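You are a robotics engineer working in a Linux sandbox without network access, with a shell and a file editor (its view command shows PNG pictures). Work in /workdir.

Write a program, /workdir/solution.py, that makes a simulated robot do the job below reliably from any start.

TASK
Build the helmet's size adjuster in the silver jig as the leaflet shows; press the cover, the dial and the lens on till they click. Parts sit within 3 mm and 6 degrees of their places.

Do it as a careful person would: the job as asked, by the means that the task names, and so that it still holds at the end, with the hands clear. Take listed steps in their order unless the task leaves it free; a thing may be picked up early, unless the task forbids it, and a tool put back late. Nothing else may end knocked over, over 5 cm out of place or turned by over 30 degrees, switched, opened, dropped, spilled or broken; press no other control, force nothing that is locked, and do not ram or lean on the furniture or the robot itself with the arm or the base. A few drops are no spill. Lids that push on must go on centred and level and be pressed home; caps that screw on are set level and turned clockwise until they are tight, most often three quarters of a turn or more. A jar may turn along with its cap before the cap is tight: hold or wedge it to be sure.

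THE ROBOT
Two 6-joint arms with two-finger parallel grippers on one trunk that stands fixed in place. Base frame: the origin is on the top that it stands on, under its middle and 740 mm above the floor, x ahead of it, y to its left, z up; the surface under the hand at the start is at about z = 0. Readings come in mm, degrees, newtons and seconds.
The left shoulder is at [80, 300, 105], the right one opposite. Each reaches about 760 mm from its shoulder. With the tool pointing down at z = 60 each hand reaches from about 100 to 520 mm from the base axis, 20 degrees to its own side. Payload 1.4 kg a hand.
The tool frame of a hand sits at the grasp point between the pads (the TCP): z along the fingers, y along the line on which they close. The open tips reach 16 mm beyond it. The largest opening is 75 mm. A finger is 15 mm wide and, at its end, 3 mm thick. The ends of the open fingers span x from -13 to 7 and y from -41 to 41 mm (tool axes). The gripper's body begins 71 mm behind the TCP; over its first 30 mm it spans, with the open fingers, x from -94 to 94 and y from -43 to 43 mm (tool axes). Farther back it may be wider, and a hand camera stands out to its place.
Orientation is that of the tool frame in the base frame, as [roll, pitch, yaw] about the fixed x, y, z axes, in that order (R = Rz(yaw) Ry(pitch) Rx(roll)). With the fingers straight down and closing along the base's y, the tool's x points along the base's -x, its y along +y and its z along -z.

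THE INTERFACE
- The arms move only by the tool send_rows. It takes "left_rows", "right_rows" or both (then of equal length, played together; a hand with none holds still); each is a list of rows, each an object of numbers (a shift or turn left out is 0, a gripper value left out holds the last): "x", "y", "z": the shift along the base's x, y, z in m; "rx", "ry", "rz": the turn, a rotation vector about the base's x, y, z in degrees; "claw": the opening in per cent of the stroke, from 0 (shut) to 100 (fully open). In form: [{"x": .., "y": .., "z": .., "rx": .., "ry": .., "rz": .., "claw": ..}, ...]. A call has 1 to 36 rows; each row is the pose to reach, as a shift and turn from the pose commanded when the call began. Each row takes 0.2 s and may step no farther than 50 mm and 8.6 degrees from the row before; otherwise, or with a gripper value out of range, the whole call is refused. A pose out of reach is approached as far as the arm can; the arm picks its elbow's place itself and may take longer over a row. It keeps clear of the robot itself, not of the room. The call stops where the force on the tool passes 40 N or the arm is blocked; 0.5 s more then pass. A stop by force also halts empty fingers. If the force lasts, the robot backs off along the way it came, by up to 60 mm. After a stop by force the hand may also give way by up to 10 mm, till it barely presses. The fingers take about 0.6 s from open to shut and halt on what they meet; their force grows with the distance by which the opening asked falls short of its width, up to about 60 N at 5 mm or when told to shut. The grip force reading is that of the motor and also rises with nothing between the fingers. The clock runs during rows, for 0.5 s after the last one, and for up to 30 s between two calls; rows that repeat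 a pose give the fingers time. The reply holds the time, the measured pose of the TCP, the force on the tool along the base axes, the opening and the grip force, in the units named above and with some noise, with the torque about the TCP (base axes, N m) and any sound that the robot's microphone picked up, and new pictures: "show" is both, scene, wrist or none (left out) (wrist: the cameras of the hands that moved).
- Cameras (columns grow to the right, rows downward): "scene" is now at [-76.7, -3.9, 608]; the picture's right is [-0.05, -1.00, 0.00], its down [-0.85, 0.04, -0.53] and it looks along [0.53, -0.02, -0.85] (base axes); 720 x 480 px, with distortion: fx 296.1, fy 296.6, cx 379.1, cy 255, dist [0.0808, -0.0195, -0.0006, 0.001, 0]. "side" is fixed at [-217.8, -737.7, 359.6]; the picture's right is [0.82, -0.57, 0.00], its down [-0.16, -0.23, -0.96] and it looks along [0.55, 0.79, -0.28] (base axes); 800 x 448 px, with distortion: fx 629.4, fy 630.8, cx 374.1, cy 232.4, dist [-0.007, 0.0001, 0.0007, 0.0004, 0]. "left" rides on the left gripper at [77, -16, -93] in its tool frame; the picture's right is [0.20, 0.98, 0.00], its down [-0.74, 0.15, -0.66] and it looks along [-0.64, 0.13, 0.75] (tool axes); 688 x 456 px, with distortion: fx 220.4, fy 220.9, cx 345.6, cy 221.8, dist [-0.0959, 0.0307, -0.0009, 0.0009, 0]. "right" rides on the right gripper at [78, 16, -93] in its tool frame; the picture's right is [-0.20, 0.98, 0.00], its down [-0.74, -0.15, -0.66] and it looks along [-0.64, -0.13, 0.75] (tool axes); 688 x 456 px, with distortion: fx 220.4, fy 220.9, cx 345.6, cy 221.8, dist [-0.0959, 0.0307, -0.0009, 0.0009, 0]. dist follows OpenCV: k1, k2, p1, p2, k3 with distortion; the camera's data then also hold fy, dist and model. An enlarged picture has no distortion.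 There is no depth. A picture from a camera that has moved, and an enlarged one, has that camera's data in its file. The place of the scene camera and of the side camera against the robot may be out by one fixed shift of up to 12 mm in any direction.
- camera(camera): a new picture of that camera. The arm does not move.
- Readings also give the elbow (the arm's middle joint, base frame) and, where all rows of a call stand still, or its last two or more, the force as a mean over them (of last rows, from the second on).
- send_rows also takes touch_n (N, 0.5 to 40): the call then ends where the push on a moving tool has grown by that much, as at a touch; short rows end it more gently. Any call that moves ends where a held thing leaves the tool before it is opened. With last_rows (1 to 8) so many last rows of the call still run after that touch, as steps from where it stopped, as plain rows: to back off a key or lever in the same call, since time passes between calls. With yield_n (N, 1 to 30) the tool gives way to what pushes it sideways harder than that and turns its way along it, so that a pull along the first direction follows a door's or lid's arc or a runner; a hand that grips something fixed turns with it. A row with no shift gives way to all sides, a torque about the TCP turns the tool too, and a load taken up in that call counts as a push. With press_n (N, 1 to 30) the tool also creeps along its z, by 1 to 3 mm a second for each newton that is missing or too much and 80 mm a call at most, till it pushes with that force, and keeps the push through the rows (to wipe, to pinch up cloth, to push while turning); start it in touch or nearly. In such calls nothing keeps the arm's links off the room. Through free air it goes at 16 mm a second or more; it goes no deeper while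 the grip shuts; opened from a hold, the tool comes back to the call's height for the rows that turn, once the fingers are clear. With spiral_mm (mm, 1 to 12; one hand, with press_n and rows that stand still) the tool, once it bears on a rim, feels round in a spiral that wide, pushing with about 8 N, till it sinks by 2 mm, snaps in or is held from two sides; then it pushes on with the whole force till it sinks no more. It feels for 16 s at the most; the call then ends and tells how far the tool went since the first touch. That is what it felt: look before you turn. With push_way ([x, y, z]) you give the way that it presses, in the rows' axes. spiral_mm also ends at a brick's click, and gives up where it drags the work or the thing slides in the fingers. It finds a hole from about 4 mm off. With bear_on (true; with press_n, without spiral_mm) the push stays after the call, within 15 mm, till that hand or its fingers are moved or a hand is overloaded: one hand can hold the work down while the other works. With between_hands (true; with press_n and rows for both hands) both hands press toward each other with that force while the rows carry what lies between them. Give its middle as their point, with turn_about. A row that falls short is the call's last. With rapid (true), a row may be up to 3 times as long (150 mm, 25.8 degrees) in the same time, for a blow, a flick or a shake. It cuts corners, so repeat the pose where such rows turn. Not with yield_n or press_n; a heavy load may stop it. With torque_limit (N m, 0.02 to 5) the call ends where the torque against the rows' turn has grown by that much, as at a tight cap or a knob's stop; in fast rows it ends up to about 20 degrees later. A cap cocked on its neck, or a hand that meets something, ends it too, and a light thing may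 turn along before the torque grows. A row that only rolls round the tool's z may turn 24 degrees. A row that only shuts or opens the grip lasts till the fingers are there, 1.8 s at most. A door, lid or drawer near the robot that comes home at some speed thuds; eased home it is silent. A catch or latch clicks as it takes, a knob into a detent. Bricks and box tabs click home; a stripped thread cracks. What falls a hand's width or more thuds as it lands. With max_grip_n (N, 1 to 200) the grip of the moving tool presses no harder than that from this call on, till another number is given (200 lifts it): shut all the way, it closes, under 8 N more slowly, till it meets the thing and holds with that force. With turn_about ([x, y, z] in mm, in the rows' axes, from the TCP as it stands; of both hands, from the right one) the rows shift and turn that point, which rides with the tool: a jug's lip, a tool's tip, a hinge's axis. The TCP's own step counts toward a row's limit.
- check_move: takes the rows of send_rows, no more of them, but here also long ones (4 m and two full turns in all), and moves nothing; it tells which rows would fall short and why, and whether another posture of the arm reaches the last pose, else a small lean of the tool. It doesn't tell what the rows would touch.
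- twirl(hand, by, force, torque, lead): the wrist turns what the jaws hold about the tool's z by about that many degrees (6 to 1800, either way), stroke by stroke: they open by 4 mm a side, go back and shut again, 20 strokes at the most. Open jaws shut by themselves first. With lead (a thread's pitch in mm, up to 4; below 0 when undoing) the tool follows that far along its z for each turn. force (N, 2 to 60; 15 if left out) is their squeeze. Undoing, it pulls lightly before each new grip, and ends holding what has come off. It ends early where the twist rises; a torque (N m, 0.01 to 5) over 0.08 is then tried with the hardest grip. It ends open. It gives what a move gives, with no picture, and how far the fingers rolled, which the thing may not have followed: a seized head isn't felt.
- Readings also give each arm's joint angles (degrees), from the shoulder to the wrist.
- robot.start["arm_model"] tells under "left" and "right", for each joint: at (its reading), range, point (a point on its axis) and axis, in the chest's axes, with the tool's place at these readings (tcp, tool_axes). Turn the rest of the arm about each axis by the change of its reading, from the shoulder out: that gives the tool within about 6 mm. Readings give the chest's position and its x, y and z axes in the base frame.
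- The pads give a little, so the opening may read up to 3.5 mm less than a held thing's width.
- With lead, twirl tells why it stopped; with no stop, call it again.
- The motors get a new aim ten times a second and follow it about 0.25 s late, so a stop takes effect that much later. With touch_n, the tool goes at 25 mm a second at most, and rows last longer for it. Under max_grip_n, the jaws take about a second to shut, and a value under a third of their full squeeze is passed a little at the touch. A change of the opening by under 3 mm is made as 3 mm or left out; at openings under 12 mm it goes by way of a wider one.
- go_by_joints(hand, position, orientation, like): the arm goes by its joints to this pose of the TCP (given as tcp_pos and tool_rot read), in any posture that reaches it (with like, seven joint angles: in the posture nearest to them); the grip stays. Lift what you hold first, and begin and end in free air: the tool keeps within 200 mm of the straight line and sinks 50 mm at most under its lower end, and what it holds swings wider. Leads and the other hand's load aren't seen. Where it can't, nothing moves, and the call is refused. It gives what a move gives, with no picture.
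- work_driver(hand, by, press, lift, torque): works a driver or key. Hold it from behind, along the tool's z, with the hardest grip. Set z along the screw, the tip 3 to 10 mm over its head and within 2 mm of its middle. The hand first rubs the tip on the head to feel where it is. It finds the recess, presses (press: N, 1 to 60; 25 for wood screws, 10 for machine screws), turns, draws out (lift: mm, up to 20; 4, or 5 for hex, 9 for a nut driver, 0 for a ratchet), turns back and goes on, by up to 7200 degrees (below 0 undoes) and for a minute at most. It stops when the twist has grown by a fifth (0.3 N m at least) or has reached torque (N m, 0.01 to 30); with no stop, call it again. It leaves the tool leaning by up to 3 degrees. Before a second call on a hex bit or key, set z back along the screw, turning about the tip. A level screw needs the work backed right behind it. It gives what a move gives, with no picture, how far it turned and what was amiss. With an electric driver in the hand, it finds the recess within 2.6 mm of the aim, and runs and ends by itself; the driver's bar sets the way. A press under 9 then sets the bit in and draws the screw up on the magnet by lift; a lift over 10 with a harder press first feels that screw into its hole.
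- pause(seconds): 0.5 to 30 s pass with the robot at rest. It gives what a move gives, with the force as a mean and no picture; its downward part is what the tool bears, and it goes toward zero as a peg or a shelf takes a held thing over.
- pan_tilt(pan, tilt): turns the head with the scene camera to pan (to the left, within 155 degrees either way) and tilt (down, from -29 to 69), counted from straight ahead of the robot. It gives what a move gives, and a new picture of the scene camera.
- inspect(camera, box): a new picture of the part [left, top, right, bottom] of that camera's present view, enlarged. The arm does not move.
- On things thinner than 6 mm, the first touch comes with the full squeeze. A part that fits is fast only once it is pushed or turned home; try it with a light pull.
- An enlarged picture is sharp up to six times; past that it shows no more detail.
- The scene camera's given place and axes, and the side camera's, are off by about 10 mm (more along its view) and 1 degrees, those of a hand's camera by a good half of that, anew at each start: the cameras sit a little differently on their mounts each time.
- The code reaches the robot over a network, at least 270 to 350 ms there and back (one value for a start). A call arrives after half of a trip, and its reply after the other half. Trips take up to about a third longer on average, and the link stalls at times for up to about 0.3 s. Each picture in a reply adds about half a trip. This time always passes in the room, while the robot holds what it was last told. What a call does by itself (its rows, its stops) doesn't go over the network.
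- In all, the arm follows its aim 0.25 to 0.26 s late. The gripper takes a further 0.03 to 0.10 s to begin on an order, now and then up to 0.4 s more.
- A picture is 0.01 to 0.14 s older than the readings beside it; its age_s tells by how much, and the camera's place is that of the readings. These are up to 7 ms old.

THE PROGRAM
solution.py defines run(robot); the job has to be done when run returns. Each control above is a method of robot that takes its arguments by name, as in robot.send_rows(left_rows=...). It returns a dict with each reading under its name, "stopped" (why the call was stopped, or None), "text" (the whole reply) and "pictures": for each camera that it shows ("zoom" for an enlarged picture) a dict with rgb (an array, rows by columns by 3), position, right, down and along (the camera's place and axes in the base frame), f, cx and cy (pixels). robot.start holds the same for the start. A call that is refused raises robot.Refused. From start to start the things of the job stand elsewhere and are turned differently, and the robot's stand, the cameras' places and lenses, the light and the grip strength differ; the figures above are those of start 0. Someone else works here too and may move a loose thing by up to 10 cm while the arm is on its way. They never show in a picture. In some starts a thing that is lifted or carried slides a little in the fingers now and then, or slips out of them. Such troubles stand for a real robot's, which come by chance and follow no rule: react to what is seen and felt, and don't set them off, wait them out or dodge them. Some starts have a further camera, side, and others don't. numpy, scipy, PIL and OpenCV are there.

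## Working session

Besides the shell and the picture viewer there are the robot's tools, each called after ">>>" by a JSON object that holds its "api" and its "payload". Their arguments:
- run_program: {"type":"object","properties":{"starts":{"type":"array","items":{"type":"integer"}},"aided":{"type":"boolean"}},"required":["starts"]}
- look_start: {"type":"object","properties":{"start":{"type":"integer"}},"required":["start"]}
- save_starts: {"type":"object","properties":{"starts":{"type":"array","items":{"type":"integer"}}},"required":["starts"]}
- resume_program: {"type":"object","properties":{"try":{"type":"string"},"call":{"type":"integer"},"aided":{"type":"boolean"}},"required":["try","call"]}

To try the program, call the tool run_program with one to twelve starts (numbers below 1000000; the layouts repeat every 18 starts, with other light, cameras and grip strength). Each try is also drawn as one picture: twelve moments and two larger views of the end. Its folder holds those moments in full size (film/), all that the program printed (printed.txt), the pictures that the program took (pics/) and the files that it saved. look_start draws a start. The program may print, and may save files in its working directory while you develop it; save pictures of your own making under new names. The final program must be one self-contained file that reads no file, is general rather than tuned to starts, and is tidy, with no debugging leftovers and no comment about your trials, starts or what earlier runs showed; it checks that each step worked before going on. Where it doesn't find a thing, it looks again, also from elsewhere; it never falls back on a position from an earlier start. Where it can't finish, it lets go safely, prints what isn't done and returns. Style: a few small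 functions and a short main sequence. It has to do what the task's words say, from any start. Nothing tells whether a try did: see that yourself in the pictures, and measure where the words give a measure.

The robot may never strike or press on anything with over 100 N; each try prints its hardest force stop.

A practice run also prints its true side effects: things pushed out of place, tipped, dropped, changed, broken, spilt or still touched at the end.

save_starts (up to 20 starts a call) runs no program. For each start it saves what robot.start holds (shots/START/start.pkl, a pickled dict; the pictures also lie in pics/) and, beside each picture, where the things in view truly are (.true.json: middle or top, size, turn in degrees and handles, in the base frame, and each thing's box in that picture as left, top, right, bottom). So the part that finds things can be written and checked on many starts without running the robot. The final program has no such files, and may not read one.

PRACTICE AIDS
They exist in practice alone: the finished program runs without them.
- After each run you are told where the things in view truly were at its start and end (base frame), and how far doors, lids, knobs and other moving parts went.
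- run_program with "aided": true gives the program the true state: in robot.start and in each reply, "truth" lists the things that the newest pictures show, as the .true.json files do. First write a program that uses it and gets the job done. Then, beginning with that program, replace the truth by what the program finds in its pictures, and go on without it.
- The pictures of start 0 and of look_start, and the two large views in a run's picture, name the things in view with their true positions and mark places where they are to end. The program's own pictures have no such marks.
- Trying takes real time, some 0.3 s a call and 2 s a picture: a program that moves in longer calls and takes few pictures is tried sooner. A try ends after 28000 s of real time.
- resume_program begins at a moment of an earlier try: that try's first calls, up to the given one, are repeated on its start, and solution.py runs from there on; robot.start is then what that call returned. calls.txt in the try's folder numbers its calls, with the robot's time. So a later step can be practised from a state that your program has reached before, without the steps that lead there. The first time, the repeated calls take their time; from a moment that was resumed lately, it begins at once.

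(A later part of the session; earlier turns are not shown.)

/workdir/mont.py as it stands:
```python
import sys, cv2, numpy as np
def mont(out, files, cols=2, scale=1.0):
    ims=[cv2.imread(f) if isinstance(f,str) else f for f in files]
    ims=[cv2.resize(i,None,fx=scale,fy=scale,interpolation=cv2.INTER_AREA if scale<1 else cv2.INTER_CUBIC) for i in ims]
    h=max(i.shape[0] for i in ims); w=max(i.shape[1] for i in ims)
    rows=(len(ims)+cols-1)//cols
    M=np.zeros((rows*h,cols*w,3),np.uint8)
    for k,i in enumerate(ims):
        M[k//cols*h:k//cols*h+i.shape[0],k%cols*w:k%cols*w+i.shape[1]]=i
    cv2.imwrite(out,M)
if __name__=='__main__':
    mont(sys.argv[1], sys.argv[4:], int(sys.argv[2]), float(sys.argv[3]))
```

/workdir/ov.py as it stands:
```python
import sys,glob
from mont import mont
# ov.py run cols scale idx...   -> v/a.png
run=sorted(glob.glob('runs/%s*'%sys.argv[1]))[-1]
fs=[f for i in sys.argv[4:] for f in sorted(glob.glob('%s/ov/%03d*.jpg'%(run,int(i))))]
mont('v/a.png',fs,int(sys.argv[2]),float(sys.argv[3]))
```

View /workdir/runs/025_start110/film.png

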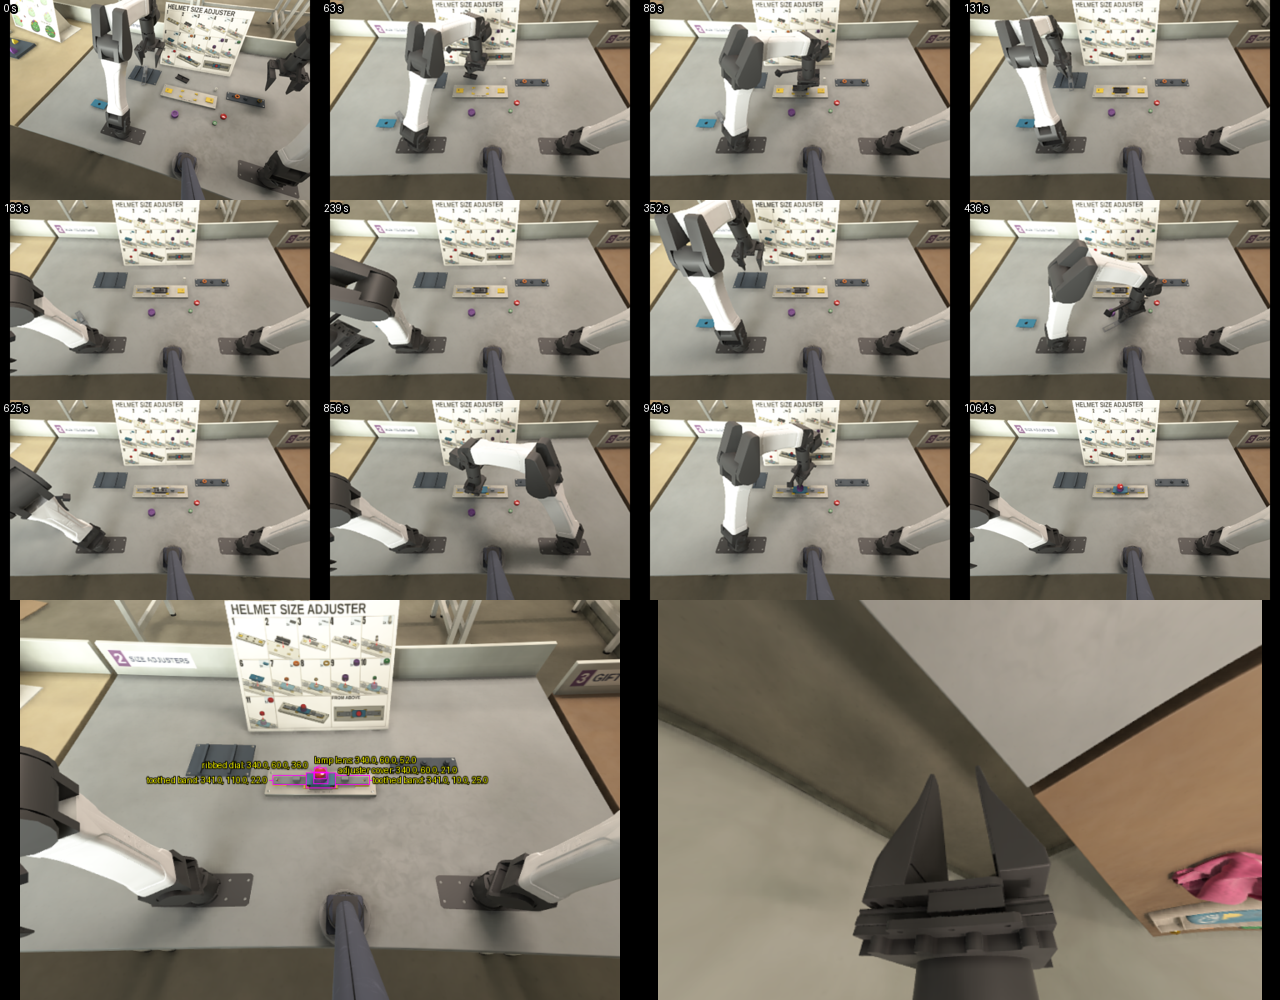

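```bash
cd /workdir && cat src/c_shapes.py
```

```text
# ---------------------------------------------------------------- the things (mm; x along the length, z up)

def jig_shape(pad=(90.0, 127.0), pad_side=14.0, pad_tops=(14.55, 17.15), pin=115.0, pin_top=24.85):
    s = Shape()
    shoulder, face = rect(-145, 145, -39.8, 39.8, 10.8), rect(-145, 145, -39.8, 39.8, 11.95, inset=1)
    s.stack(rect(-145, 145, -39.8, 39.8, 0), shoulder, face, edges=False)
    s.loop(shoulder)
    s.loop(face)
    for end, top in zip((-1, 1), pad_tops):
        s.stack(*(rect(end * pad[0], end * pad[1], -pad_side, pad_side, z) for z in (12, top)))
        s.pin(2.5, top, pin_top, end * pin)
        for side in (-1, 1):
            s.circle(3.84, 12.1, end * 135, side * 30)
            for x0, x1, y0 in (29, 38.5, 16.5), (38.5, 45, 13):
                block = end * x0, end * x1, side * y0, side * 23
                s.stack(rect(*block, 12), rect(*block, 16.4), rect(*block, 18, inset=1.5))
    return s


def rail_tray_shape():
    s = Shape(2.0)
    s.stack(*(rect(-85, 85, -57.5, 57.5, z) for z in (0, 4)))
    for x in -49, 29:
        s.stack(*(rect(x - 4, x + 4, -51, 51, z) for z in (4, 12)))
    for x, y in itertools.product((-77, 77), (-50, 50)):
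        s.circle(3.8, 4.5, x, y)
    return s


def peg_tray_shape():
    s = Shape(2.0)
    s.stack(*(rect(-89.5, 89.5, -24, 24, z) for z in (0, 6)))
    for x, r in (-60, 5), (0, 9), (60, 8):
        s.drum(r, 6, 14, x)
        s.circle(r, 6.1, x)
    for x, y in itertools.product((-83, 83), (-18, 18)):
        s.circle(3.8, 6.5, x, y)
    return s


def leaflet_shape(half=209.5, run=0.56, foot=4.6, frame=7.65):
    """The leaning leaflet; its origin is the middle of its front foot."""
    s = Shape(3.0)
    s.solid(rect(-half, half, -2, 191, 0) + rect(-half, half, 263 * run, 191, 265))
    for inset in 0, frame:
        corners = (-1, 120), (-1, inset), (1, inset), (1, 120)
        s.line(*[(k * (half - inset), z * run - 2.5, foot + z) for k, z in corners])
    return s


def stand_shape():
    """The robot's own stand: the mast, and the feet and plates of the arms."""
    s = Shape()
    s.drum(54, 0, 48, limb=False)
    s.drum(45, 48, 110, limb=False)
    s.solid(rect(-35, 20, -22, 22, 110) + rect(-150, -70, -25, 25, 400))
    for k in (-1, 1):
        s.stack(rect(25, 95, k * 200, k * 400, 0), rect(25, 95, k * 200, k * 400, 2), edges=False)
        s.drum(42, 2, 60, 60, k * 300, limb=False)
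        s.drum(62, 60, 140, 60, k * 300, limb=False)
        for a, b in ((25, 208), (25, 270)), ((95, 210), (95, 270)), ((33, 200), (87, 200)):
            s.line((a[0], k * a[1], 2.05), (b[0], k * b[1], 2.05))
        for x, y in itertools.product((40, 80), (210, 250)):
            s.circle(3, 2.05, x, k * y)
    return s


def housing_shape(end=38.0, side=16.1, inner=12.67, floor=2.5, wall=10.77, chamfer=1.0, post=26.0):
    s = Shape()
    s.stack(rect(-end, end, -side, side, 0), rect(-end, end, -side, side, floor), edges=False)
    s.loop(rect(-end, end, -side, side, 0.1))
    s.pin(2.5, floor, post)
    section = [(side, floor), (side, wall - chamfer), (side - chamfer, wall),
               (inner + chamfer, wall), (inner, wall - chamfer), (inner, floor)]
    for k in (-1, 1):
        s.line((k * end, -inner, floor), (k * end, inner, floor))
        ends = [[(x, k * y, z) for y, z in section] for x in (-end, end)]
        s.solid(ends[0] + ends[1])
        for corners in ends + list(zip(*ends))[1:5]:
            s.line(*corners)
    return s


def band_shape(end=75.5, side=11.9, thick=2.5, hole=(-64.7, 3.6), slot=(18.4, 68.6, 8.6),
               block=(-22.9, -3.8, 6.05, 14.1)):
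    s = Shape()
    x0, x1, y = slot
    for piece in (-end, x0, -side, side), (x0, x1, -side, -y), (x0, x1, y, side), (x1, end, -side, side):
        s.stack(rect(*piece, 0), rect(*piece, thick), edges=False)
    for z in (0, thick):
        s.loop(rect(-end, end, -side, side, z))
        s.line((x0, y, z), (x0, -y, z), (x1, -y, z), (x1, y, z))
    s.circle(hole[1], thick, hole[0])
    foot, top = (rect(block[0], block[1], -block[2], block[2], z) for z in (thick, block[3]))
    s.solid(foot + top)
    s.loop(top)
    for column in zip(foot, top):
        s.line(*column)
    return s


def cover_shape(end=37.9, side=19.38, under=7.45, top=9.8, hole=6.6, tab=(25.2, 19.0)):
    s = Shape()
    s.stack(rect(-end, end, -side, side, under), rect(-end, end, -side, side, top))
    s.circle(hole, top)
    for k in (-1, 1):
        s.stack(*(rect(-tab[0], tab[0], k * 16.6, k * tab[1], z) for z in (0, under)))
    return s


def pinion_shape(r=5.8, bore=2.92, top=23.3, chamfer=0.5, root=5.96, tip=7.24, gear=(1.4, 7.45)):
    s = Shape(0.5)
    s.drum(6.6, 0.5, 6.6, limb=False)
    s.drum(r, 9, top - chamfer - 0.1)
    s.bored_top(r, bore, top, chamfer)
    s.teeth(14, root, tip, gear)
    s.limbs.append((0, 0, tip - 0.12, *gear))
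    s.circle(bore + chamfer, 0)
    s.circle(bore, chamfer)
    return s


def ring_shape(root=10.83, tip=12.4, bore=6.35, top=7.0, chamfer=0.5, foot=0.55):
    s = Shape(0.5)
    s.drum(11.4, 1.5, top - 1.5, limb=False)
    s.teeth(20, root, tip, (foot, top - chamfer))
    s.circle(bore + chamfer, top)
    s.circle(bore, top - chamfer)
    return s


def spacer_shape(r=9.5, bore=6.35, top=5.0, chamfer=0.5, foot=0.5):
    s = Shape(0.5)
    s.drum(r, foot, top - chamfer - 0.1)
    s.circle(r, foot)
    s.bored_top(r, bore, top, chamfer)
    return s


def dial_shape(r=17.22, recess=10.98, top=19.0, chamfer=0.6):
    s = Shape(0.7)
    s.drum(17.7, 0, 12, limb=False)
    s.drum(r, 13, top - chamfer - 0.1)
    s.bored_top(r, recess, top, chamfer)
    return s


def board_shape(r=10.39, cell=6.05, top=9.3, lamp=(2.54, 10.8), foot=0.1):
    s = Shape(0.5)
    s.drum(r, foot, top)
    s.drum(lamp[0], top, lamp[1], limb=False)
    for z in foot, cell, top:
        s.circle(r, z)
    s.circle(*lamp)
    return s


def lens_shape(r=14.5, wall=7.8, crown=(13.45, 10.25), foot=0.55):
    s = Shape(0.7)
    s.drum(r, foot, wall)
    s.drum(crown[0] - 3, wall, 11.0, limb=False)
    for radius, z in (r, foot), (r, wall), crown:
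        s.circle(radius, z)
    return s


def sketch(bore, *steps):
    """How a toothed round part looks from afar: smooth steps (radius, bottom, top) and a bore."""
    s = Shape(0.7)
    for r, bottom, top in steps:
        s.drum(r, bottom, top)
        s.circle(r + 0.05, bottom)
        s.circle(r + 0.05, top)
    for z in steps[0][1], steps[-1][2]:
        s.circle(bore, z)
    return s


def finger_shape(opening):
    """Both fingers in the tool frame, with those edges that the hand's camera sees against the background."""
    s = Shape()
    for k in (-1, 1):
        outer_tip, kink, heel, tip, back_tip, bend, back, root = (
            (x, k * (opening / 2 + y), z) for x, y, z in
            [(5.6, 2.83, 16.44), (5.57, 7.58, -10.69), (5.58, 25.24, -53.01), (5.79, -0.54, 15.4),
             (-5.21, -0.06, 15.98), (-16.19, -0.07, 4.79), (-49.9, 2.13, -32.32), (6.03, 3.15, -53.06)])
        s.line(heel, kink, outer_tip, tip, back_tip, bend, back)
        waist = [(x, k * (opening / 2 + y), -10) for x in (5.5, -31) for y in (0.9, 7.5)]
        s.solid(waist + [outer_tip, tip, back_tip, bend, np.add(back_tip, (0, k * 2.8, 0))])
        s.solid(waist + [heel, root, back] + [(-60, k * (opening / 2 + y), -55) for y in (3, 25)])
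    return s
```

View /workdir/v/a.png

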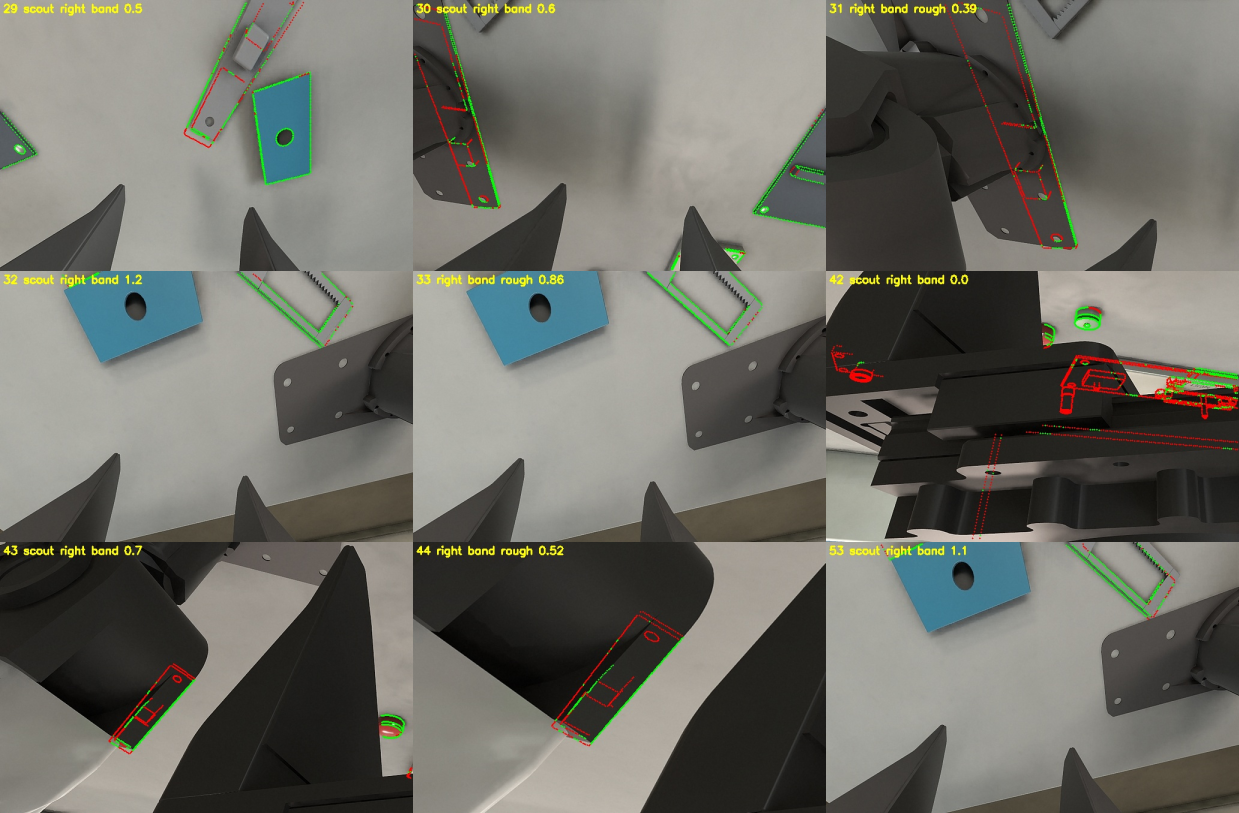

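```bash
cd /workdir && cat src/b_vision.py; cat devv.py
```

```text
# ---------------------------------------------------------------- shapes and their fit to pictures

MAP_BORDER = 100
LEVEL = (np.eye(3),)


class Shape:
    """The sharp edges of a thing, and the convex solids that it is made of."""

    def __init__(self, spacing=1.0):
        self.spacing = spacing
        self.points, self.tangents = np.zeros((0, 3)), np.zeros((0, 3))
        self.limbs, self.solids = [], []

    def add(self, points, tangents):
        self.points = np.vstack([self.points, points])
        self.tangents = np.vstack([self.tangents, np.broadcast_to(tangents, points.shape)])

    def line(self, *corners):
        for a, b in zip(np.array(corners[:-1], float), np.array(corners[1:], float)):
            n = max(1, int(norm(b - a) / self.spacing + 0.37))
            self.add(a + np.outer((np.arange(n) + 1) / (n + 1), b - a), unit(b - a))

    def loop(self, corners):
        self.line(*corners, corners[0])

    def circle(self, r, z, x=0.0, y=0.0):
        a = np.linspace(0, 2 * np.pi, 8 * int(r / self.spacing + 1.37), endpoint=False)
        self.add(np.c_[x + r * np.cos(a), y + r * np.sin(a), z + 0 * a], np.c_[-np.sin(a), np.cos(a), 0 * a])

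    def teeth(self, count, root, tip, levels):
        a, r = np.linspace(0, 2 * np.pi, 2 * count, endpoint=False), np.tile([root, tip], count)
        for z in levels:
            self.loop(list(np.c_[r * np.cos(a), r * np.sin(a), z + 0 * a]))

    def solid(self, corners):
        corners = np.array(corners, float)
        faces = np.unique(ConvexHull(corners).equations.round(5), axis=0)
        self.solids.append((faces[:, :3], -faces[:, 3], corners))

    def stack(self, *loops, edges=True):
        """A convex solid through level outlines, given from the bottom up."""
        self.solid(np.vstack(loops))
        if edges:
            for corners in loops:
                self.loop(corners)
            for column in zip(*loops):
                self.line(*column)

    def drum(self, r, bottom, top, x=0.0, y=0.0, limb=True):
        """An upright cylinder; its outline depends on the viewpoint."""
        a = np.linspace(0, 2 * np.pi, 20, endpoint=False)
        self.solid(np.vstack([np.c_[x + r * np.cos(a), y + r * np.sin(a), z + 0 * a] for z in (bottom, top)]))
        if limb:
            self.limbs.append((x, y, r, bottom, top))

    def beam(self, a, b, r):
        ball = r * unit(np.array(list(itertools.product((-1.0, 0, 1), repeat=3))))
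        self.solid(np.r_[a + ball, b + ball])

    def pin(self, r, bottom, top, x=0.0, chamfer=1.25):
        self.drum(r, bottom, top - chamfer, x)
        self.circle(r, top - chamfer, x)
        self.circle(r - chamfer, top, x)

    def bored_top(self, r, bore, z, chamfer):
        """The edges of a ring-shaped top face with both rims chamfered."""
        for radius, level in (r, z - chamfer), (r - chamfer, z), (bore + chamfer, z), (bore, z - chamfer):
            self.circle(radius, level)

    def outline(self, eye):
        """Points and tangents of all edges, for an eye given in the shape's own frame."""
        points, tangents = [self.points], [self.tangents]
        for x, y, r, bottom, top in self.limbs:
            spread = math.acos(min(1.0, r / math.hypot(eye[0] - x, eye[1] - y)))
            z = np.linspace(bottom, top, int((top - bottom) / self.spacing + 2.37))[1:-1]
            for a in math.atan2(eye[1] - y, eye[0] - x) + np.array([-spread, spread]):
                points.append(np.c_[x + r * math.cos(a) + 0 * z, y + r * math.sin(a) + 0 * z, z])
                tangents.append(np.tile([0.0, 0.0, 1.0], (len(z), 1)))
        return np.vstack(points), np.vstack(tangents)

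    def hides(self, points, eye, grow):
        hidden = np.zeros(len(points), bool)
        for normals, offsets, _ in self.solids:
            along = (eye - points) @ normals.T
            t = (offsets + grow - points @ normals.T) / np.where(np.abs(along) < 1e-9, 1e-9, along)
            enter = np.where(along < -1e-9, t, 0).max(axis=1)
            hidden |= np.maximum(enter, 0) < np.where(along > -1e-9, t, 1).min(axis=1)
        return hidden

    def distance(self, points):
        """About how far points lie outside the shape (below 0 inside)."""
        return np.min([(points @ normals.T - offsets).max(axis=-1) for normals, offsets, _ in self.solids], axis=0)

    def corners(self):
        return np.vstack([corners for _, _, corners in self.solids])


def rect(x0, x1, y0, y1, z, inset=0.0):
    (x0, x1), (y0, y1) = sorted((x0, x1)), sorted((y0, y1))
    return [(x0 + inset, y0 + inset, z), (x1 - inset, y0 + inset, z),
            (x1 - inset, y1 - inset, z), (x0 + inset, y1 - inset, z)]


class View:
    """An undistorted picture, its camera's pose, and the (shape, pose, margin) of what may hide things in it."""

    def __init__(self, picture, T, screens=()):
        self.rgb, self.T, self.screens = picture["rgb"], T, list(screens)
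        self.f, self.centre = picture["f"], np.array([picture["cx"], picture["cy"]])
        mix = np.array([[1 / 3, 1, 0.5], [1 / 3, -1, 0.5], [1 / 3, 0, -1]], np.float32)
        self.image = cv2.GaussianBlur(13 * np.float32(self.rgb) ** 0.6 @ mix, (0, 0), 0.8)
        self.size = np.array(self.rgb.shape[1::-1])
        self.grain = float(np.median(np.linalg.norm(self.image[::4, 2::4] - self.image[::4, :-2:4], axis=2))) / 2

    def project(self, points):
        c = apply(inv(self.T), points)
        return c[:, :2] / np.maximum(c[:, 2:], 1.0) * self.f + self.centre, c

    def rays(self, pixels):
        flat = (np.atleast_2d(pixels) - self.centre) / self.f
        return unit(np.c_[flat, np.ones(len(flat))] @ self.T[:3, :3].T)

    def on_level(self, pixels, z):
        rays = self.rays(pixels)
        return self.T[:3, 3] + rays * np.abs((z - self.T[2, 3]) / (rays[:, 2:] + 1e-9))

    def contains(self, pixels, border=3):
        return ((pixels >= border) & (pixels < self.size - border)).all(axis=1)

    def visible(self, shape, T, most=10000):
        """The edge points and tangents of a shape that show in the picture, in the shape's frame."""
        eye = self.T[:3, 3]
        points, tangents = shape.outline(apply(inv(T), eye))
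        keep = np.flatnonzero(self.contains(self.project(apply(T, points))[0]))
        keep = keep[::len(keep) // most + 1]
        for other, place, grow in [(shape, T, -0.08)] + self.screens:
            to_other = inv(place)
            keep = keep[~other.hides(apply(to_other @ T, points[keep]), apply(to_other, eye), grow)]
        return points[keep], tangents[keep]

    def edge_frames(self, points, tangents):
        """Pixels and unit normals of edge points, and the pixels that each moves across its edge per mm."""
        pixels, c = self.project(points)
        along = unit(self.project(points + 0.1 * tangents)[0] - pixels)
        normals = np.c_[-along[:, 1], along[:, 0]]
        slope = np.c_[normals, -(normals * c[:, :2]).sum(axis=1) / c[:, 2]] * self.f / c[:, 2:]
        return pixels, normals, slope @ self.T[:3, :3].T

    def edges_across(self, pixels, normals, reach):
        """Offsets and strengths (0 to 1) of the picture's edges along each normal."""
        steps = np.arange(-reach - 2, reach + 3, dtype=np.float32)
        along = np.c_[normals[:, 1], -normals[:, 0]]
        profile = 0
        for side in (-1.5, 0, 1.5):
            at = ((pixels + side * along)[:, None] + steps[:, None] * normals[:, None]).astype(np.float32)
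            profile = profile + cv2.remap(self.image, at[..., 0], at[..., 1], cv2.INTER_LINEAR,
                                          borderMode=cv2.BORDER_REPLICATE) / 3
        slope = np.linalg.norm(profile[:, 2:] - profile[:, :-2], axis=2) / 2
        before, g, after = slope[:, :-2], slope[:, 1:-1], slope[:, 2:]
        offsets = steps[2:-2] + np.clip(0.5 * (before - after) / np.minimum(before + after - 2 * g, -1e-6), -0.5, 0.5)
        strength = g ** 2 / (g ** 2 + (0.6 + 2 * self.grain) ** 2)
        rival = cv2.dilate(g, np.ones((1, 11), np.uint8))
        return offsets, strength * np.sqrt(g / (rival + 1e-6)) * ((g >= before) & (g > after))

    def match(self, points, tangents, spread):
        """For each edge point: how far the picture's edge lies from it, how sure that is, and its slope."""
        pixels, normals, slope = self.edge_frames(points, tangents)
        offsets, strength = self.edges_across(pixels, normals, int(2.5 * spread + 2))
        likely = strength * np.exp(-0.5 * (offsets / spread) ** 2)
        total = likely.sum(axis=1)
        return (likely * offsets).sum(axis=1) / (total + 1e-9), total / (total + 0.3), slope, likely.max(axis=1)

    def slide(self, shape, T, reach, rise=0.0):
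        """T shifted across the view, by up to about reach mm and rise mm in height, to where most of its edges show;
        and the evidence for it."""
        points, tangents = self.visible(shape, T, 500)
        if len(points) < 10:
            return T, 0.0
        pixels, normals, _ = self.edge_frames(apply(T, points), tangents @ T[:3, :3].T)
        middle = apply(T, points.mean(axis=0))
        pixel, c = self.project(middle[None])
        r = min(int(reach * self.f / c[0, 2] / 2) + 1, MAP_BORDER)
        kinds = np.round(np.arctan2(normals[:, 1], normals[:, 0]) / np.pi * len(self.maps)).astype(int) % len(self.maps)
        distinct = np.unique((pixels // 4) @ (1e2, 1e6) + kinds, return_index=True)[1]
        sums = np.zeros((2, 2 * r + 1, 2 * r + 1), np.float32)
        lengthwise = np.abs(tangents[distinct, 0]) > 0.7
        for group, k, (u, v) in zip(lengthwise, kinds[distinct], (pixels[distinct] / 2).astype(int) + MAP_BORDER - r):
            sums[int(group)] += self.maps[k, v:v + 2 * r + 1, u:u + 2 * r + 1]
        sums -= 0.08 * np.bincount(lengthwise, minlength=2)[:, None, None]
        votes = 2 * np.sqrt(sums.clip(0.1).prod(axis=0))
        v, u = np.unravel_index(votes.argmax(), votes.shape)
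        step = 2 * np.array([u - r, v - r])
        level = middle[2] + np.clip(self.T[2, :2] @ step * c[0, 2] / self.f, -rise, rise)
        shift = self.on_level(pixel + step, level)[0] - middle
        return moved(T, shift), votes.max() * c[0, 2] / self.f

    def maps(self):
        maps = edge_maps(cv2.resize(self.image, None, fx=0.5, fy=0.5, interpolation=cv2.INTER_AREA), 1 + 2 * self.grain)
        return np.pad(maps, ((0, 0), (MAP_BORDER, MAP_BORDER), (MAP_BORDER, MAP_BORDER)))


def edge_maps(image, faint, kinds=12):
    """For each direction, how clearly an edge with that normal passes near each pixel (about 0 to 1)."""
    gx, gy = cv2.Sobel(image, -1, 1, 0, scale=1 / 8), cv2.Sobel(image, -1, 0, 1, scale=1 / 8)
    xx, yy, xy = (gx * gx).sum(axis=2), (gy * gy).sum(axis=2), (gx * gy).sum(axis=2)
    power, angle = xx + yy, 0.5 * np.arctan2(2 * xy, xx - yy)
    strength = power / (power + faint ** 2 + 0.7 * cv2.blur(power, (7, 7)))
    maps = [cv2.dilate(strength * np.cos(angle - k * np.pi / kinds) ** 12, np.ones((2, 2), np.uint8))
            for k in range(kinds)]
    return np.array([m - 0.6 * cv2.blur(m, (15, 15)) for m in (cv2.GaussianBlur(m, (0, 0), 0.7) for m in maps)])


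def fit(shape, views, T, doubt, spreads=(6, 4, 3, 2, 1.5, 1, 1), prior=None):
    """Fit a pose to the edges in the views. doubt: how far (mm, degrees) it may be from the prior, along and about
    its own axes. Returns the pose and the share of the visible edges that the pictures confirm."""
    prior = T if prior is None else prior
    axes = np.kron(np.eye(2), prior[:3, :3])
    stiffness = axes @ np.diag(1 / np.square(doubt, dtype=float)) @ axes.T
    share = 0.0
    for k, spread in enumerate(spreads):
        if k % 3 == 0:
            seen = [(view,) + view.visible(shape, T) for view in views]
            seen = [item for item in seen if len(item[1]) > 5]
            if not seen:
                return T, 0.0
        for _ in range(3):
            H, b, support = stiffness.copy(), stiffness @ gap(T, prior), []
            for view, points, tangents in seen:
                arms = points @ T[:3, :3].T
                offsets, weights, slope, best = view.match(arms + T[:3, 3], tangents @ T[:3, :3].T, spread)
                J = np.c_[slope, np.radians(np.cross(arms, slope))]
                weights = weights * min(1.0, 200 / len(points)) / spread ** 2
                H += J.T @ (J * weights[:, None])
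                b += J.T @ (weights * offsets)
                support.append(best)
            T = moved(T, np.linalg.solve(H, b))
            share = float(np.concatenate(support).mean())
    return T, share


def locate(shape, view, T, reach, doubt, turn=0.0, leans=LEVEL):
    """Like fit, but for a thing that may lie up to reach mm and turn degrees away from T, and lean in other ways."""
    sight, middle = T[:3, 3] - view.T[:3, 3], shape.points.mean(axis=0)
    turns = [lean @ rot("z", a) for lean in leans for a in spaced(turn, min(3, 200 / np.abs(shape.points).max()))]
    starts = [view.slide(shape, moved(T @ pose(R, middle - R @ middle), unit(sight) * depth), reach, 3 * doubt[2])
              for depth in spaced(3 * doubt[2], norm(sight) / 120 + 3) for R in turns]
    starts.sort(key=SECOND, reverse=True)
    return max((fit(shape, [view], view.slide(shape, S, 2)[0], doubt) for S, _ in starts[:4]), key=SECOND)
import pickle,sys,time,inspect,glob,json,os
for _f in sorted(glob.glob('/workdir/src/[a-g]_*.py')): exec(compile(open(_f).read(),_f,'exec'))
from mont import mont
np.set_printoptions(precision=2, suppress=True, linewidth=200)
def campose(p):
    R=np.c_[p['right'], p['down'], p['along']]
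    return pose(Rotation.from_matrix(R).as_matrix(), p['position'])
def readpose(r, side):
    return pose(Rotation.from_euler("xyz", r[side + "_tool_rot"], degrees=True).as_matrix(), r[side + "_tcp_pos"])
def undist(p,f=None):
    if 'dist' not in p: return p
    K=np.array([[p['f'],0,p['cx']],[0,p['fy'],p['cy']],[0,0,1]])
    K2=K.copy(); K2[1,1]=K2[0,0]
    return dict(p,rgb=cv2.undistort(p['rgb'],K,np.array(p['dist']),None,K2))
def draw(view, items, scale=1, crop=None, gain=1, text=''):
    im=cv2.resize(np.clip(view.rgb[:,:,::-1].astype(np.float32)*gain,0,255).astype(np.uint8),None,fx=scale,fy=scale,interpolation=cv2.INTER_CUBIC)
    allp=[]
    for shape,T in items:
        p,t=view.visible(shape,T)
        if len(p)==0: continue
        px=view.project(apply(T,p))[0]
        best=view.match(apply(T,p),t@T[:3,:3].T,1.0)[3]
        allp.append(px)
        for u,b in zip(px,best):
            c=tuple(int(round(x)) for x in (u+.5)*scale-.5)
            cv2.circle(im,c,1 if scale>=1 else 0,(0,255,0) if b>.4 else (0,0,255),-1)
    if crop and allp:
        a=np.vstack(allp)*scale; lo=np.maximum(a.min(0)-crop,0).astype(int); hi=(a.max(0)+crop).astype(int)
        im=im[lo[1]:hi[1],lo[0]:hi[0]].copy()
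    if text: cv2.putText(im,text,(5,20),0,.6,(0,255,255),2)
    return im
def flat_dims(fn):
    d={}
    for k,p in inspect.signature(fn).parameters.items():
        if isinstance(p.default,tuple):
            for i,v in enumerate(p.default): d['%s.%d'%(k,i)]=v
        else: d[k]=p.default
    return d
def builder_of(fn):
    def b(d):
        kw={}
        for k,v in d.items():
            if '.' in k: kw[k.split('.')[0]]=kw.get(k.split('.')[0],())+(v,)
            else: kw[k]=v
        return fn(**kw)
    return b
def bundle(fn, free, views, poses, doubt, spreads=(3,2,1.5,1.5,1,1,1,1), pd=1.0, priors=None, d=None):
    """views[i] (a view or list) sees shape at poses[i]; refines dims."""
    builder=builder_of(fn); d=dict(flat_dims(fn),**(d or {})); d0=dict(d); poses=list(poses); priors=list(poses) if priors is None else priors; n=len(free)
    for sp in spreads:
      for it in range(2):
        s=builder(d); alt=[]
        for k in free:
            e=dict(d); e[k]+=1e-3; alt.append(builder(e))
        N=n+6*len(views); H=np.zeros((N,N)); b=np.zeros(N); sh=[]
        for j,k in enumerate(free): H[j,j]+=1/pd**2; b[j]+=(d0[k]-d[k])/pd**2
        for i,(vs,T) in enumerate(zip(views,poses)):
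          sl=slice(n+6*i,n+6*i+6); S=np.diag(1/np.square(doubt,dtype=float)); H[sl,sl]+=S; b[sl]+=S@gap(T,priors[i])
          for v in (vs if isinstance(vs,list) else [vs]):
            eye=apply(inv(T),v.T[:3,3]); P,Tn=s.outline(eye)
            keep=np.flatnonzero(v.contains(v.project(apply(T,P))[0]))
            for o,pl,g in [(s,T,-.08)]+v.screens:
                keep=keep[~o.hides(apply(inv(pl)@T,P[keep]),apply(inv(pl),v.T[:3,3]),g)]
            if len(keep)<5: sh.append(0); continue
            arms=P[keep]@T[:3,:3].T
            off,w,slope,best=v.match(arms+T[:3,3],Tn[keep]@T[:3,:3].T,sp); w=w/sp**2
            J=np.zeros((len(keep),n+6))
            for j,a in enumerate(alt):
                Q=a.outline(eye)[0]
                if Q.shape==P.shape: J[:,j]=(((Q-P)[keep]/1e-3@T[:3,:3].T)*slope).sum(1)
            J[:,n:]=np.c_[slope,np.radians(np.cross(arms,slope))]
            ix=np.r_[np.arange(n),np.arange(n+6*i,n+6*i+6)]
            H[np.ix_(ix,ix)]+=J.T@(J*w[:,None]); b[ix]+=J.T@(w*off); sh.append(best.mean())
        x=np.linalg.solve(H,b)
        for j,k in enumerate(free): d[k]+=x[j]
        poses=[moved(T,x[n+6*i:n+6*i+6]) for i,T in enumerate(poses)]
    sd=np.sqrt(np.diag(np.linalg.inv(H)))
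    print('  '.join('%s=%.2f(%.2f)'%(k,d[k],sd[j]) for j,k in enumerate(free))); print('share',np.array(sh))
    return d,poses
def load(run):
    return pickle.load(open(sorted(glob.glob('/workdir/runs/%s*'%run))[-1]+'/pics.pkl','rb'))
def view_of(p):
    v=View(p,p['T'])
    if 'tool' in p: v.screens=[(finger_shape(p['opening']),p['tool'],.7)]
    return v
def rectify(v, T, xr, yr, s, z=0, gain=1):
    K = np.array([[v.f,0,v.centre[0]],[0,v.f,v.centre[1]],[0,0,1]])
    M = (inv(v.T) @ T)[:3]
    A = np.array([[1/s,0,xr[0]],[0,-1/s,yr[1]],[0,0,z],[0,0,1]])
    im = cv2.warpPerspective(np.clip(v.rgb[:,:,::-1]*float(gain),0,255).astype(np.uint8), K@M@A, (int((xr[1]-xr[0])*s), int((yr[1]-yr[0])*s)), flags=cv2.INTER_CUBIC|cv2.WARP_INVERSE_MAP)
    for x in range(int(xr[0]//10*10), int(xr[1])+1, 10):
        u=int((x-xr[0])*s); cv2.putText(im,str(x),(u-8,12),0,.35,(0,255,255),1)
        for y in range(int(yr[0]//10*10), int(yr[1])+1, 10):
            cv2.circle(im,(u,int((yr[1]-y)*s)),1,(0,0,255),-1)
    for y in range(int(yr[0]//10*10), int(yr[1])+1, 10):
        cv2.putText(im,str(y),(2,int((yr[1]-y)*s)+4),0,.35,(0,255,255),1)
    return im
JIGXY={0:(340,-40),1:(340,10),12:(340,10),15:(340,10),2:(340,60),3:(340,60),5:(340,60),7:(340,60),4:(240,10),10:(240,10),6:(290,110),8:(340,-40),9:(340,-40),17:(340,-40),11:(290,-90),13:(240,-90),14:(340,-140),16:(290,10)}
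NAMES={'adjuster housing':'housing','toothed band':'band','pinion':'pinion','ratchet ring':'ring','brass spacer':'spacer','lamp board':'board','adjuster cover':'cover','ribbed dial':'dial','lamp lens':'lens','leaflet':'leaflet'}
def truths(start):
    things={}
    for cam in ('scene','left','right','side'):
        f='/workdir/shots/%d/pics/000_%s.true.json'%(start%18,cam)
        if os.path.exists(f):
            for t in json.load(open(f))['things']: things[(t['name'],tuple(t['centre']))]=dict(t,name=NAMES[t['name']])
    return list(things.values())
def pano(k,tag='p'):
    p=pickle.load(open('/workdir/panos/%d%s.pkl'%(k,tag),'rb')); p['rgb']=p['rgb'].astype(np.float32)
    return View(p,p['T'])
def tpano(k,tag='p'):
    v=pano(k,tag); v.T=pickle.load(open('/workdir/panos/true.pkl','rb'))[k]; return v

class FakeRobot:
    def __init__(s,k): s.start=pickle.load(open('/workdir/shots/%d/start.pkl'%k,'rb'))
def fakearm(k,side,tag='p'):
    a=Arm(FakeRobot(k),side)
    if tag=='p':
        T=a.tool([110*a.sign,280,200,0,0,0]); a.reply=dict(a.reply); a.reply[side+'_tcp_pos']=T[:3,3]; a.reply[side+'_tool_rot']=Rotation.from_matrix(T[:3,:3]).as_euler('xyz',degrees=True)
    return a
def log_search(*a): pass
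log=log_fit=log_arm=log_plan=log_search
def ovview(run,n):
    d=pickle.load(open('%s/ov/%03d.pkl'%(sorted(glob.glob('/workdir/runs/%s*'%run))[-1],n),'rb'))
    def shp(x):
        s=Shape(); s.__dict__.update(x); return s
    v=View(dict(rgb=cv2.imdecode(d['png'],1),f=d['f'],cx=d['cx'],cy=d['cy']),d['T'],[(shp(s),T,g) for s,T,g in d['screens']])
    if 'shape' in d: d['shape']=shp(d['shape'])
    return v,d
def ovstate(run,n=None):
    folder=sorted(glob.glob('/workdir/runs/%s*'%run))[-1]
    f=sorted(glob.glob(folder+'/ov/state*.pkl'))[-1] if n is None else '%s/ov/state%04d.pkl'%(folder,n)
    st=pickle.load(open(f,'rb')); r=FakeRobot(0); r.start=pickle.load(open(folder+'/ov/start.pkl','rb')); r.pan_tilt=lambda **k:None
    b=Bench(r)
    for t in b.things: t.__dict__.update(st['things'][t.name])
    for a,d in zip(b.arms,st['arms']): a.__dict__.update(d)
    b.__dict__.update(st['bench'])
    return b
```

```bash
cd /workdir && grep -E "^(11[2-9]|12[0-9]|13[0-2]) " runs/025_start92/trace.txt | cut -c1-330 | sed -e 's/  */ /g'; python ov.py 025_start92 3 0.6 29 30 31 32 33 34 37 38 39; grep -n "cover" runs/025_start92/log.txt | cut -c1-260 | sed -n 1,30p
```

```text
112 r 19 ask [-452.3 -205.4 5.1 0.0 0.2 -120.1] went [-450.2 -207.2 5.4 0.2 0.6 -120.1] at [ -55.9 -506.2 119.0] F [0.4, -1.0, 0.4] M [0.03, -0.05, 0.01] J [-119.4, 2.1, 0.0, 103.9, 74.3, 90.2, 0.7] op 75.0 
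113 l 9 ask [-173.7 189.5 -20.5 -0.4 -0.5 59.7] went [-176.6 191.7 -22.6 -0.0 0.5 58.9] at [222.9 482.2 92.7] F [0.6, 1.0, 0.2] M [0.01, -0.02, -0.04] J [-48.2, 1.3, 0.0, 110.2, 65.6, 92.4, 8.8] op 74.6 
116 l 6 ask [-61.1 -0.4 -44.4 0.3 -1.7 29.5] went [-60.0 -2.1 -44.4 0.2 -1.9 29.4] at [162.9 480.1 48.3] F [0.0, 0.3, 0.2] M [0.04, 0.0, -0.02] J [-63.5, -6.1, 0.0, 127.5, 55.0, 91.8, 23.0] op 49.5 
118 l 4 ask [-18.3 11.9 -1.7 0.1 2.3 0.0] went [-16.3 11.6 0.5 0.4 1.6 0.7] at [146.6 491.7 48.8] F [0.8, -0.2, 0.7] M [-0.03, -0.01, 0.03] J [-67.3, -5.1, 0.0, 126.4, 55.2, 93.2, 19.8] op 49.5 
120 l 3 ask [ -4.8 -0.0 -21.5 -0.8 -0.6 -0.6] went [ -5.3 -2.1 -23.0 -1.0 0.4 -0.6] at [141.3 489.6 25.8] F [0.2, -0.7, -0.5] M [0.0, 0.02, 0.06] J [-68.2, -3.0, 0.0, 130.2, 50.3, 93.0, 18.2] op 49.5 
121 l 2 ask [ 0.5 2.1 1.5 0.2 -0.9 -0.0] went [ 0.3 3.1 0.6 0.2 -0.9 -0.3] at [141.6 492.7 26.4] F [1.2, 0.1, -0.1] M [-0.03, 0.0, 0.04] J [-68.9, -3.0, 0.0, 129.9, 50.0, 92.2, 17.3] op 49.5 
123 l 2 ask [ 0.5 -0.9 -5.5 -0.0 -0.0 0.2] went [ 0.3 0.2 -3.1 0.2 -0.3 -0.0] at [141.9 492.9 23.3] F [0.1, -0.1, 1.7] M [-0.01, 0.01, 0.01] J [-69.0, -2.9, 0.0, 130.7, 48.8, 92.0, 17.3] op 49.5 
124 l 2 ask [ 0.1 -1.2 -5.3 0.0 -0.0 -0.0] went [ 0.1 -0.3 -5.4 0.0 0.0 -0.1] at [142.0 492.6 17.9] F [0.0, 0.4, 1.4] M [0.0, 0.02, -0.01] J [-68.9, -2.3, 0.0, 131.5, 47.4, 92.0, 17.3] op 49.5 
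125 l 3 ask [0.0 0.0 0.0 0.0 0.0 0.0] went [ 0.0 -0.9 -0.8 -0.1 0.0 0.5] at [142.0 491.7 17.1] F [0.2, 0.1, 0.5] M [0.04, 0.06, -0.03] J [-68.9, -2.4, 0.0, 131.7, 47.4, 92.0, 17.7] op 38.3 
126 l 3 ask [-0.0 -0.0 28.0 -0.0 0.0 -0.0] went [-0.2 -0.7 25.3 -0.2 0.0 0.1] at [141.8 491.0 42.4] F [-0.7, -0.9, -0.3] M [0.01, 0.04, -0.01] J [-68.9, -4.7, 0.0, 127.7, 53.9, 92.0, 17.8] op 38.3 
128 l 15 ask [ 142.2 -225.1 4.1 0.4 -0.2 -88.8] went [ 61.4 -35.5 13.7 0.2 -0.3 -22.7] at [203.2 455.5 56.1] F [0.0, 1.1, 0.3] M [0.01, 0.07, 0.05] J [-49.1, -5.1, 0.0, 124.7, 56.9, 91.6, 15.0] op 0.0 
129 l 3 ask [-0.0 0.0 25.0 0.0 -0.0 0.0] went [-0.7 0.4 22.3 -0.2 0.2 0.3] at [202.5 455.9 78.4] F [0.5, 0.4, -0.4] M [0.01, 0.05, 0.03] J [-49.4, -6.0, 0.0, 120.4, 62.5, 91.7, 15.0] op 0.0 
130 l 9 ask [-258.8 54.1 40.3 0.1 1.0 53.5] went [-259.3 52.9 40.8 0.6 0.9 53.5] at [-56.8 508.8 119.2] F [1.1, -0.5, -1.5] M [-0.02, 0.01, 0.03] J [-118.0, -1.4, 0.0, 106.7, 70.5, 91.7, -0.2] op 0.0 
4:  #1 search leaflet 4.9 (540,75,0 t0); jig 5.8 (341,60,-0 t0); rail tray 2.2 (420,359,-0 t0); peg tray 5.7 (404,-219,1 t0); housing 4.1 (452,122,0 t0); left band 2.5 (418,342,3 t1); right band 0.7 (166,404,22 t16); pinion 2.0 (420,-70,-1 t0); cover 0.0; ratc
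8:  #2 search leaflet 4.9 (540,75,0 t0); jig 5.8 (341,60,-0 t0); rail tray 2.2 (420,359,-0 t0); peg tray 5.7 (404,-219,1 t0); housing 4.1 (452,122,0 t0); left band 2.5 (418,342,3 t1); right band 0.7 (166,404,22 t16); pinion 2.0 (420,-70,-1 t0); cover 1.4 (158,
71:  #27 search leaflet 4.8 (540,75,0 t0); jig 5.8 (341,60,0 t0); rail tray 2.2 (420,359,-0 t0); peg tray 5.7 (404,-219,1 t0); right band 0.6 (167,404,20 t14); pinion 2.1 (420,-70,-1 t0); cover 0.0; ratchet ring 8.3 (406,-179,8 t2); spacer 1.8 (406,-281,12 t9)
75:  #28 search leaflet 4.8 (540,75,0 t0); jig 5.8 (341,60,0 t0); rail tray 2.2 (420,359,-0 t0); peg tray 5.7 (404,-219,1 t0); right band 0.6 (167,404,20 t14); pinion 2.1 (420,-70,-1 t0); cover 1.3 (158,480,-0 t0); ratchet ring 8.3 (406,-179,8 t2); spacer 1.8 
81:  plan cover left cost 5 tilt 0 lean 0 room 6.2 [ 66.2 244.7  80.6   0.0   0.1  22.5]
83:  #31 cover rough 0.73 [-18.9   9.7  -1.7   0.0   1.9  -0.2] at [138.8 489.6  -1.9] tilt 2
84:  plan cover left cost 7 tilt 0 lean 2 room 3.6 [ 69.7 248.9  78.8   0.6   1.9  18.8]
86:  #32 cover rough 0.85 [-1.3 -0.5  0.7 -0.5 -1.5  0.1] at [137.5 489.1  -1.2] tilt 1
87:  #33 cover fine 0.92 [ 0.4  0.2 -0.0  0.1  0.0  0.0] at [137.9 489.2  -1.2] tilt 1
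90:  #34 cover held 0.93 [-0.1  0.2  0.8  0.0  0.0 -0.4] at [137.6 487.7  24.2] tilt 1
97:  #35 search leaflet 4.9 (540,75,0 t0); jig 5.8 (341,60,0 t0); rail tray 2.2 (420,359,-0 t0); peg tray 5.7 (404,-219,1 t0); right band 0.5 (139,330,35 t5); pinion 2.1 (420,-70,-1 t0); cover 0.0; ratchet ring 8.1 (407,-180,7 t2); spacer 1.8 (406,-281,12 t9);
101:  #36 search leaflet 4.9 (540,75,0 t0); jig 5.8 (341,60,0 t0); rail tray 2.2 (420,359,-0 t0); peg tray 5.7 (404,-219,1 t0); right band 0.5 (139,330,35 t5); pinion 2.1 (420,-70,-1 t0); cover 0.0; ratchet ring 8.1 (407,-180,7 t2); spacer 1.8 (406,-281,12 t9)
183:== cover t=431
186:  #70 search leaflet 4.9 (540,75,-0 t0); jig 5.8 (341,60,0 t0); rail tray 2.2 (420,359,-0 t0); peg tray 5.7 (404,-219,1 t0); cover 1.6 (182,465,-0 t0); ratchet ring 8.0 (406,-179,7 t4); spacer 1.8 (406,-281,12 t9); dial 5.7 (213,99,1 t0); lamp board 5.2 (2
188:  plan cover left cost 6 tilt 0 lean 0 room 5.9 [ 58.6 245.1  80.2   0.3   0.1  24.3]
190:  #71 cover rough 0.76 [-20.1   7.2  -4.1   2.1   3.2   0.0] at [161.6 472.0  -4.6] tilt 4
191:  plan cover left cost 35 tilt 0 lean 4 room 0.1 [ 60.6 240.5  77.0   0.0   3.9  22.3]
193:  #72 cover rough 0.84 [-0.7 -0.8  0.9 -1.2 -2.5  0.3] at [160.9 471.3  -3.6] tilt 1
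194:  #73 cover fine 0.93 [ 0.5 -0.7  0.4 -0.0  0.1 -0.0] at [161.4 470.6  -3.2] tilt 1
197:  #74 cover held 0.92 [ 0.0  0.1  0.0  0.0  0.0 -0.2] at [161.2 470.2  21.1] tilt 1
201:  #76 cover held 0.79 [-0.1  0.0  0.1  0.3 -0.4 -0.0] at [342.2  61.8  47.0] tilt 0
204:  #79 cover held 0.80 [-0.0 -0.0 -0.0 -0.0 -0.0 -0.0] at [341.5  61.2  46.5] tilt 0
208:  #82 cover held 0.84 [-0.0  0.1  0.1 -0.0  0.1  0.0] at [340.1  59.8  35.8] tilt 0
216:  #85 cover held 0.81 [-0.0  0.0  0.0  0.0  0.1  0.0] at [341.1  58.4  33.4] tilt 0
225:  #88 cover seated 0.90 [ 0.2 -0.1 -0.1  0.0 -0.0 -0.1] at [340.6  59.6  17.0] tilt 0
```

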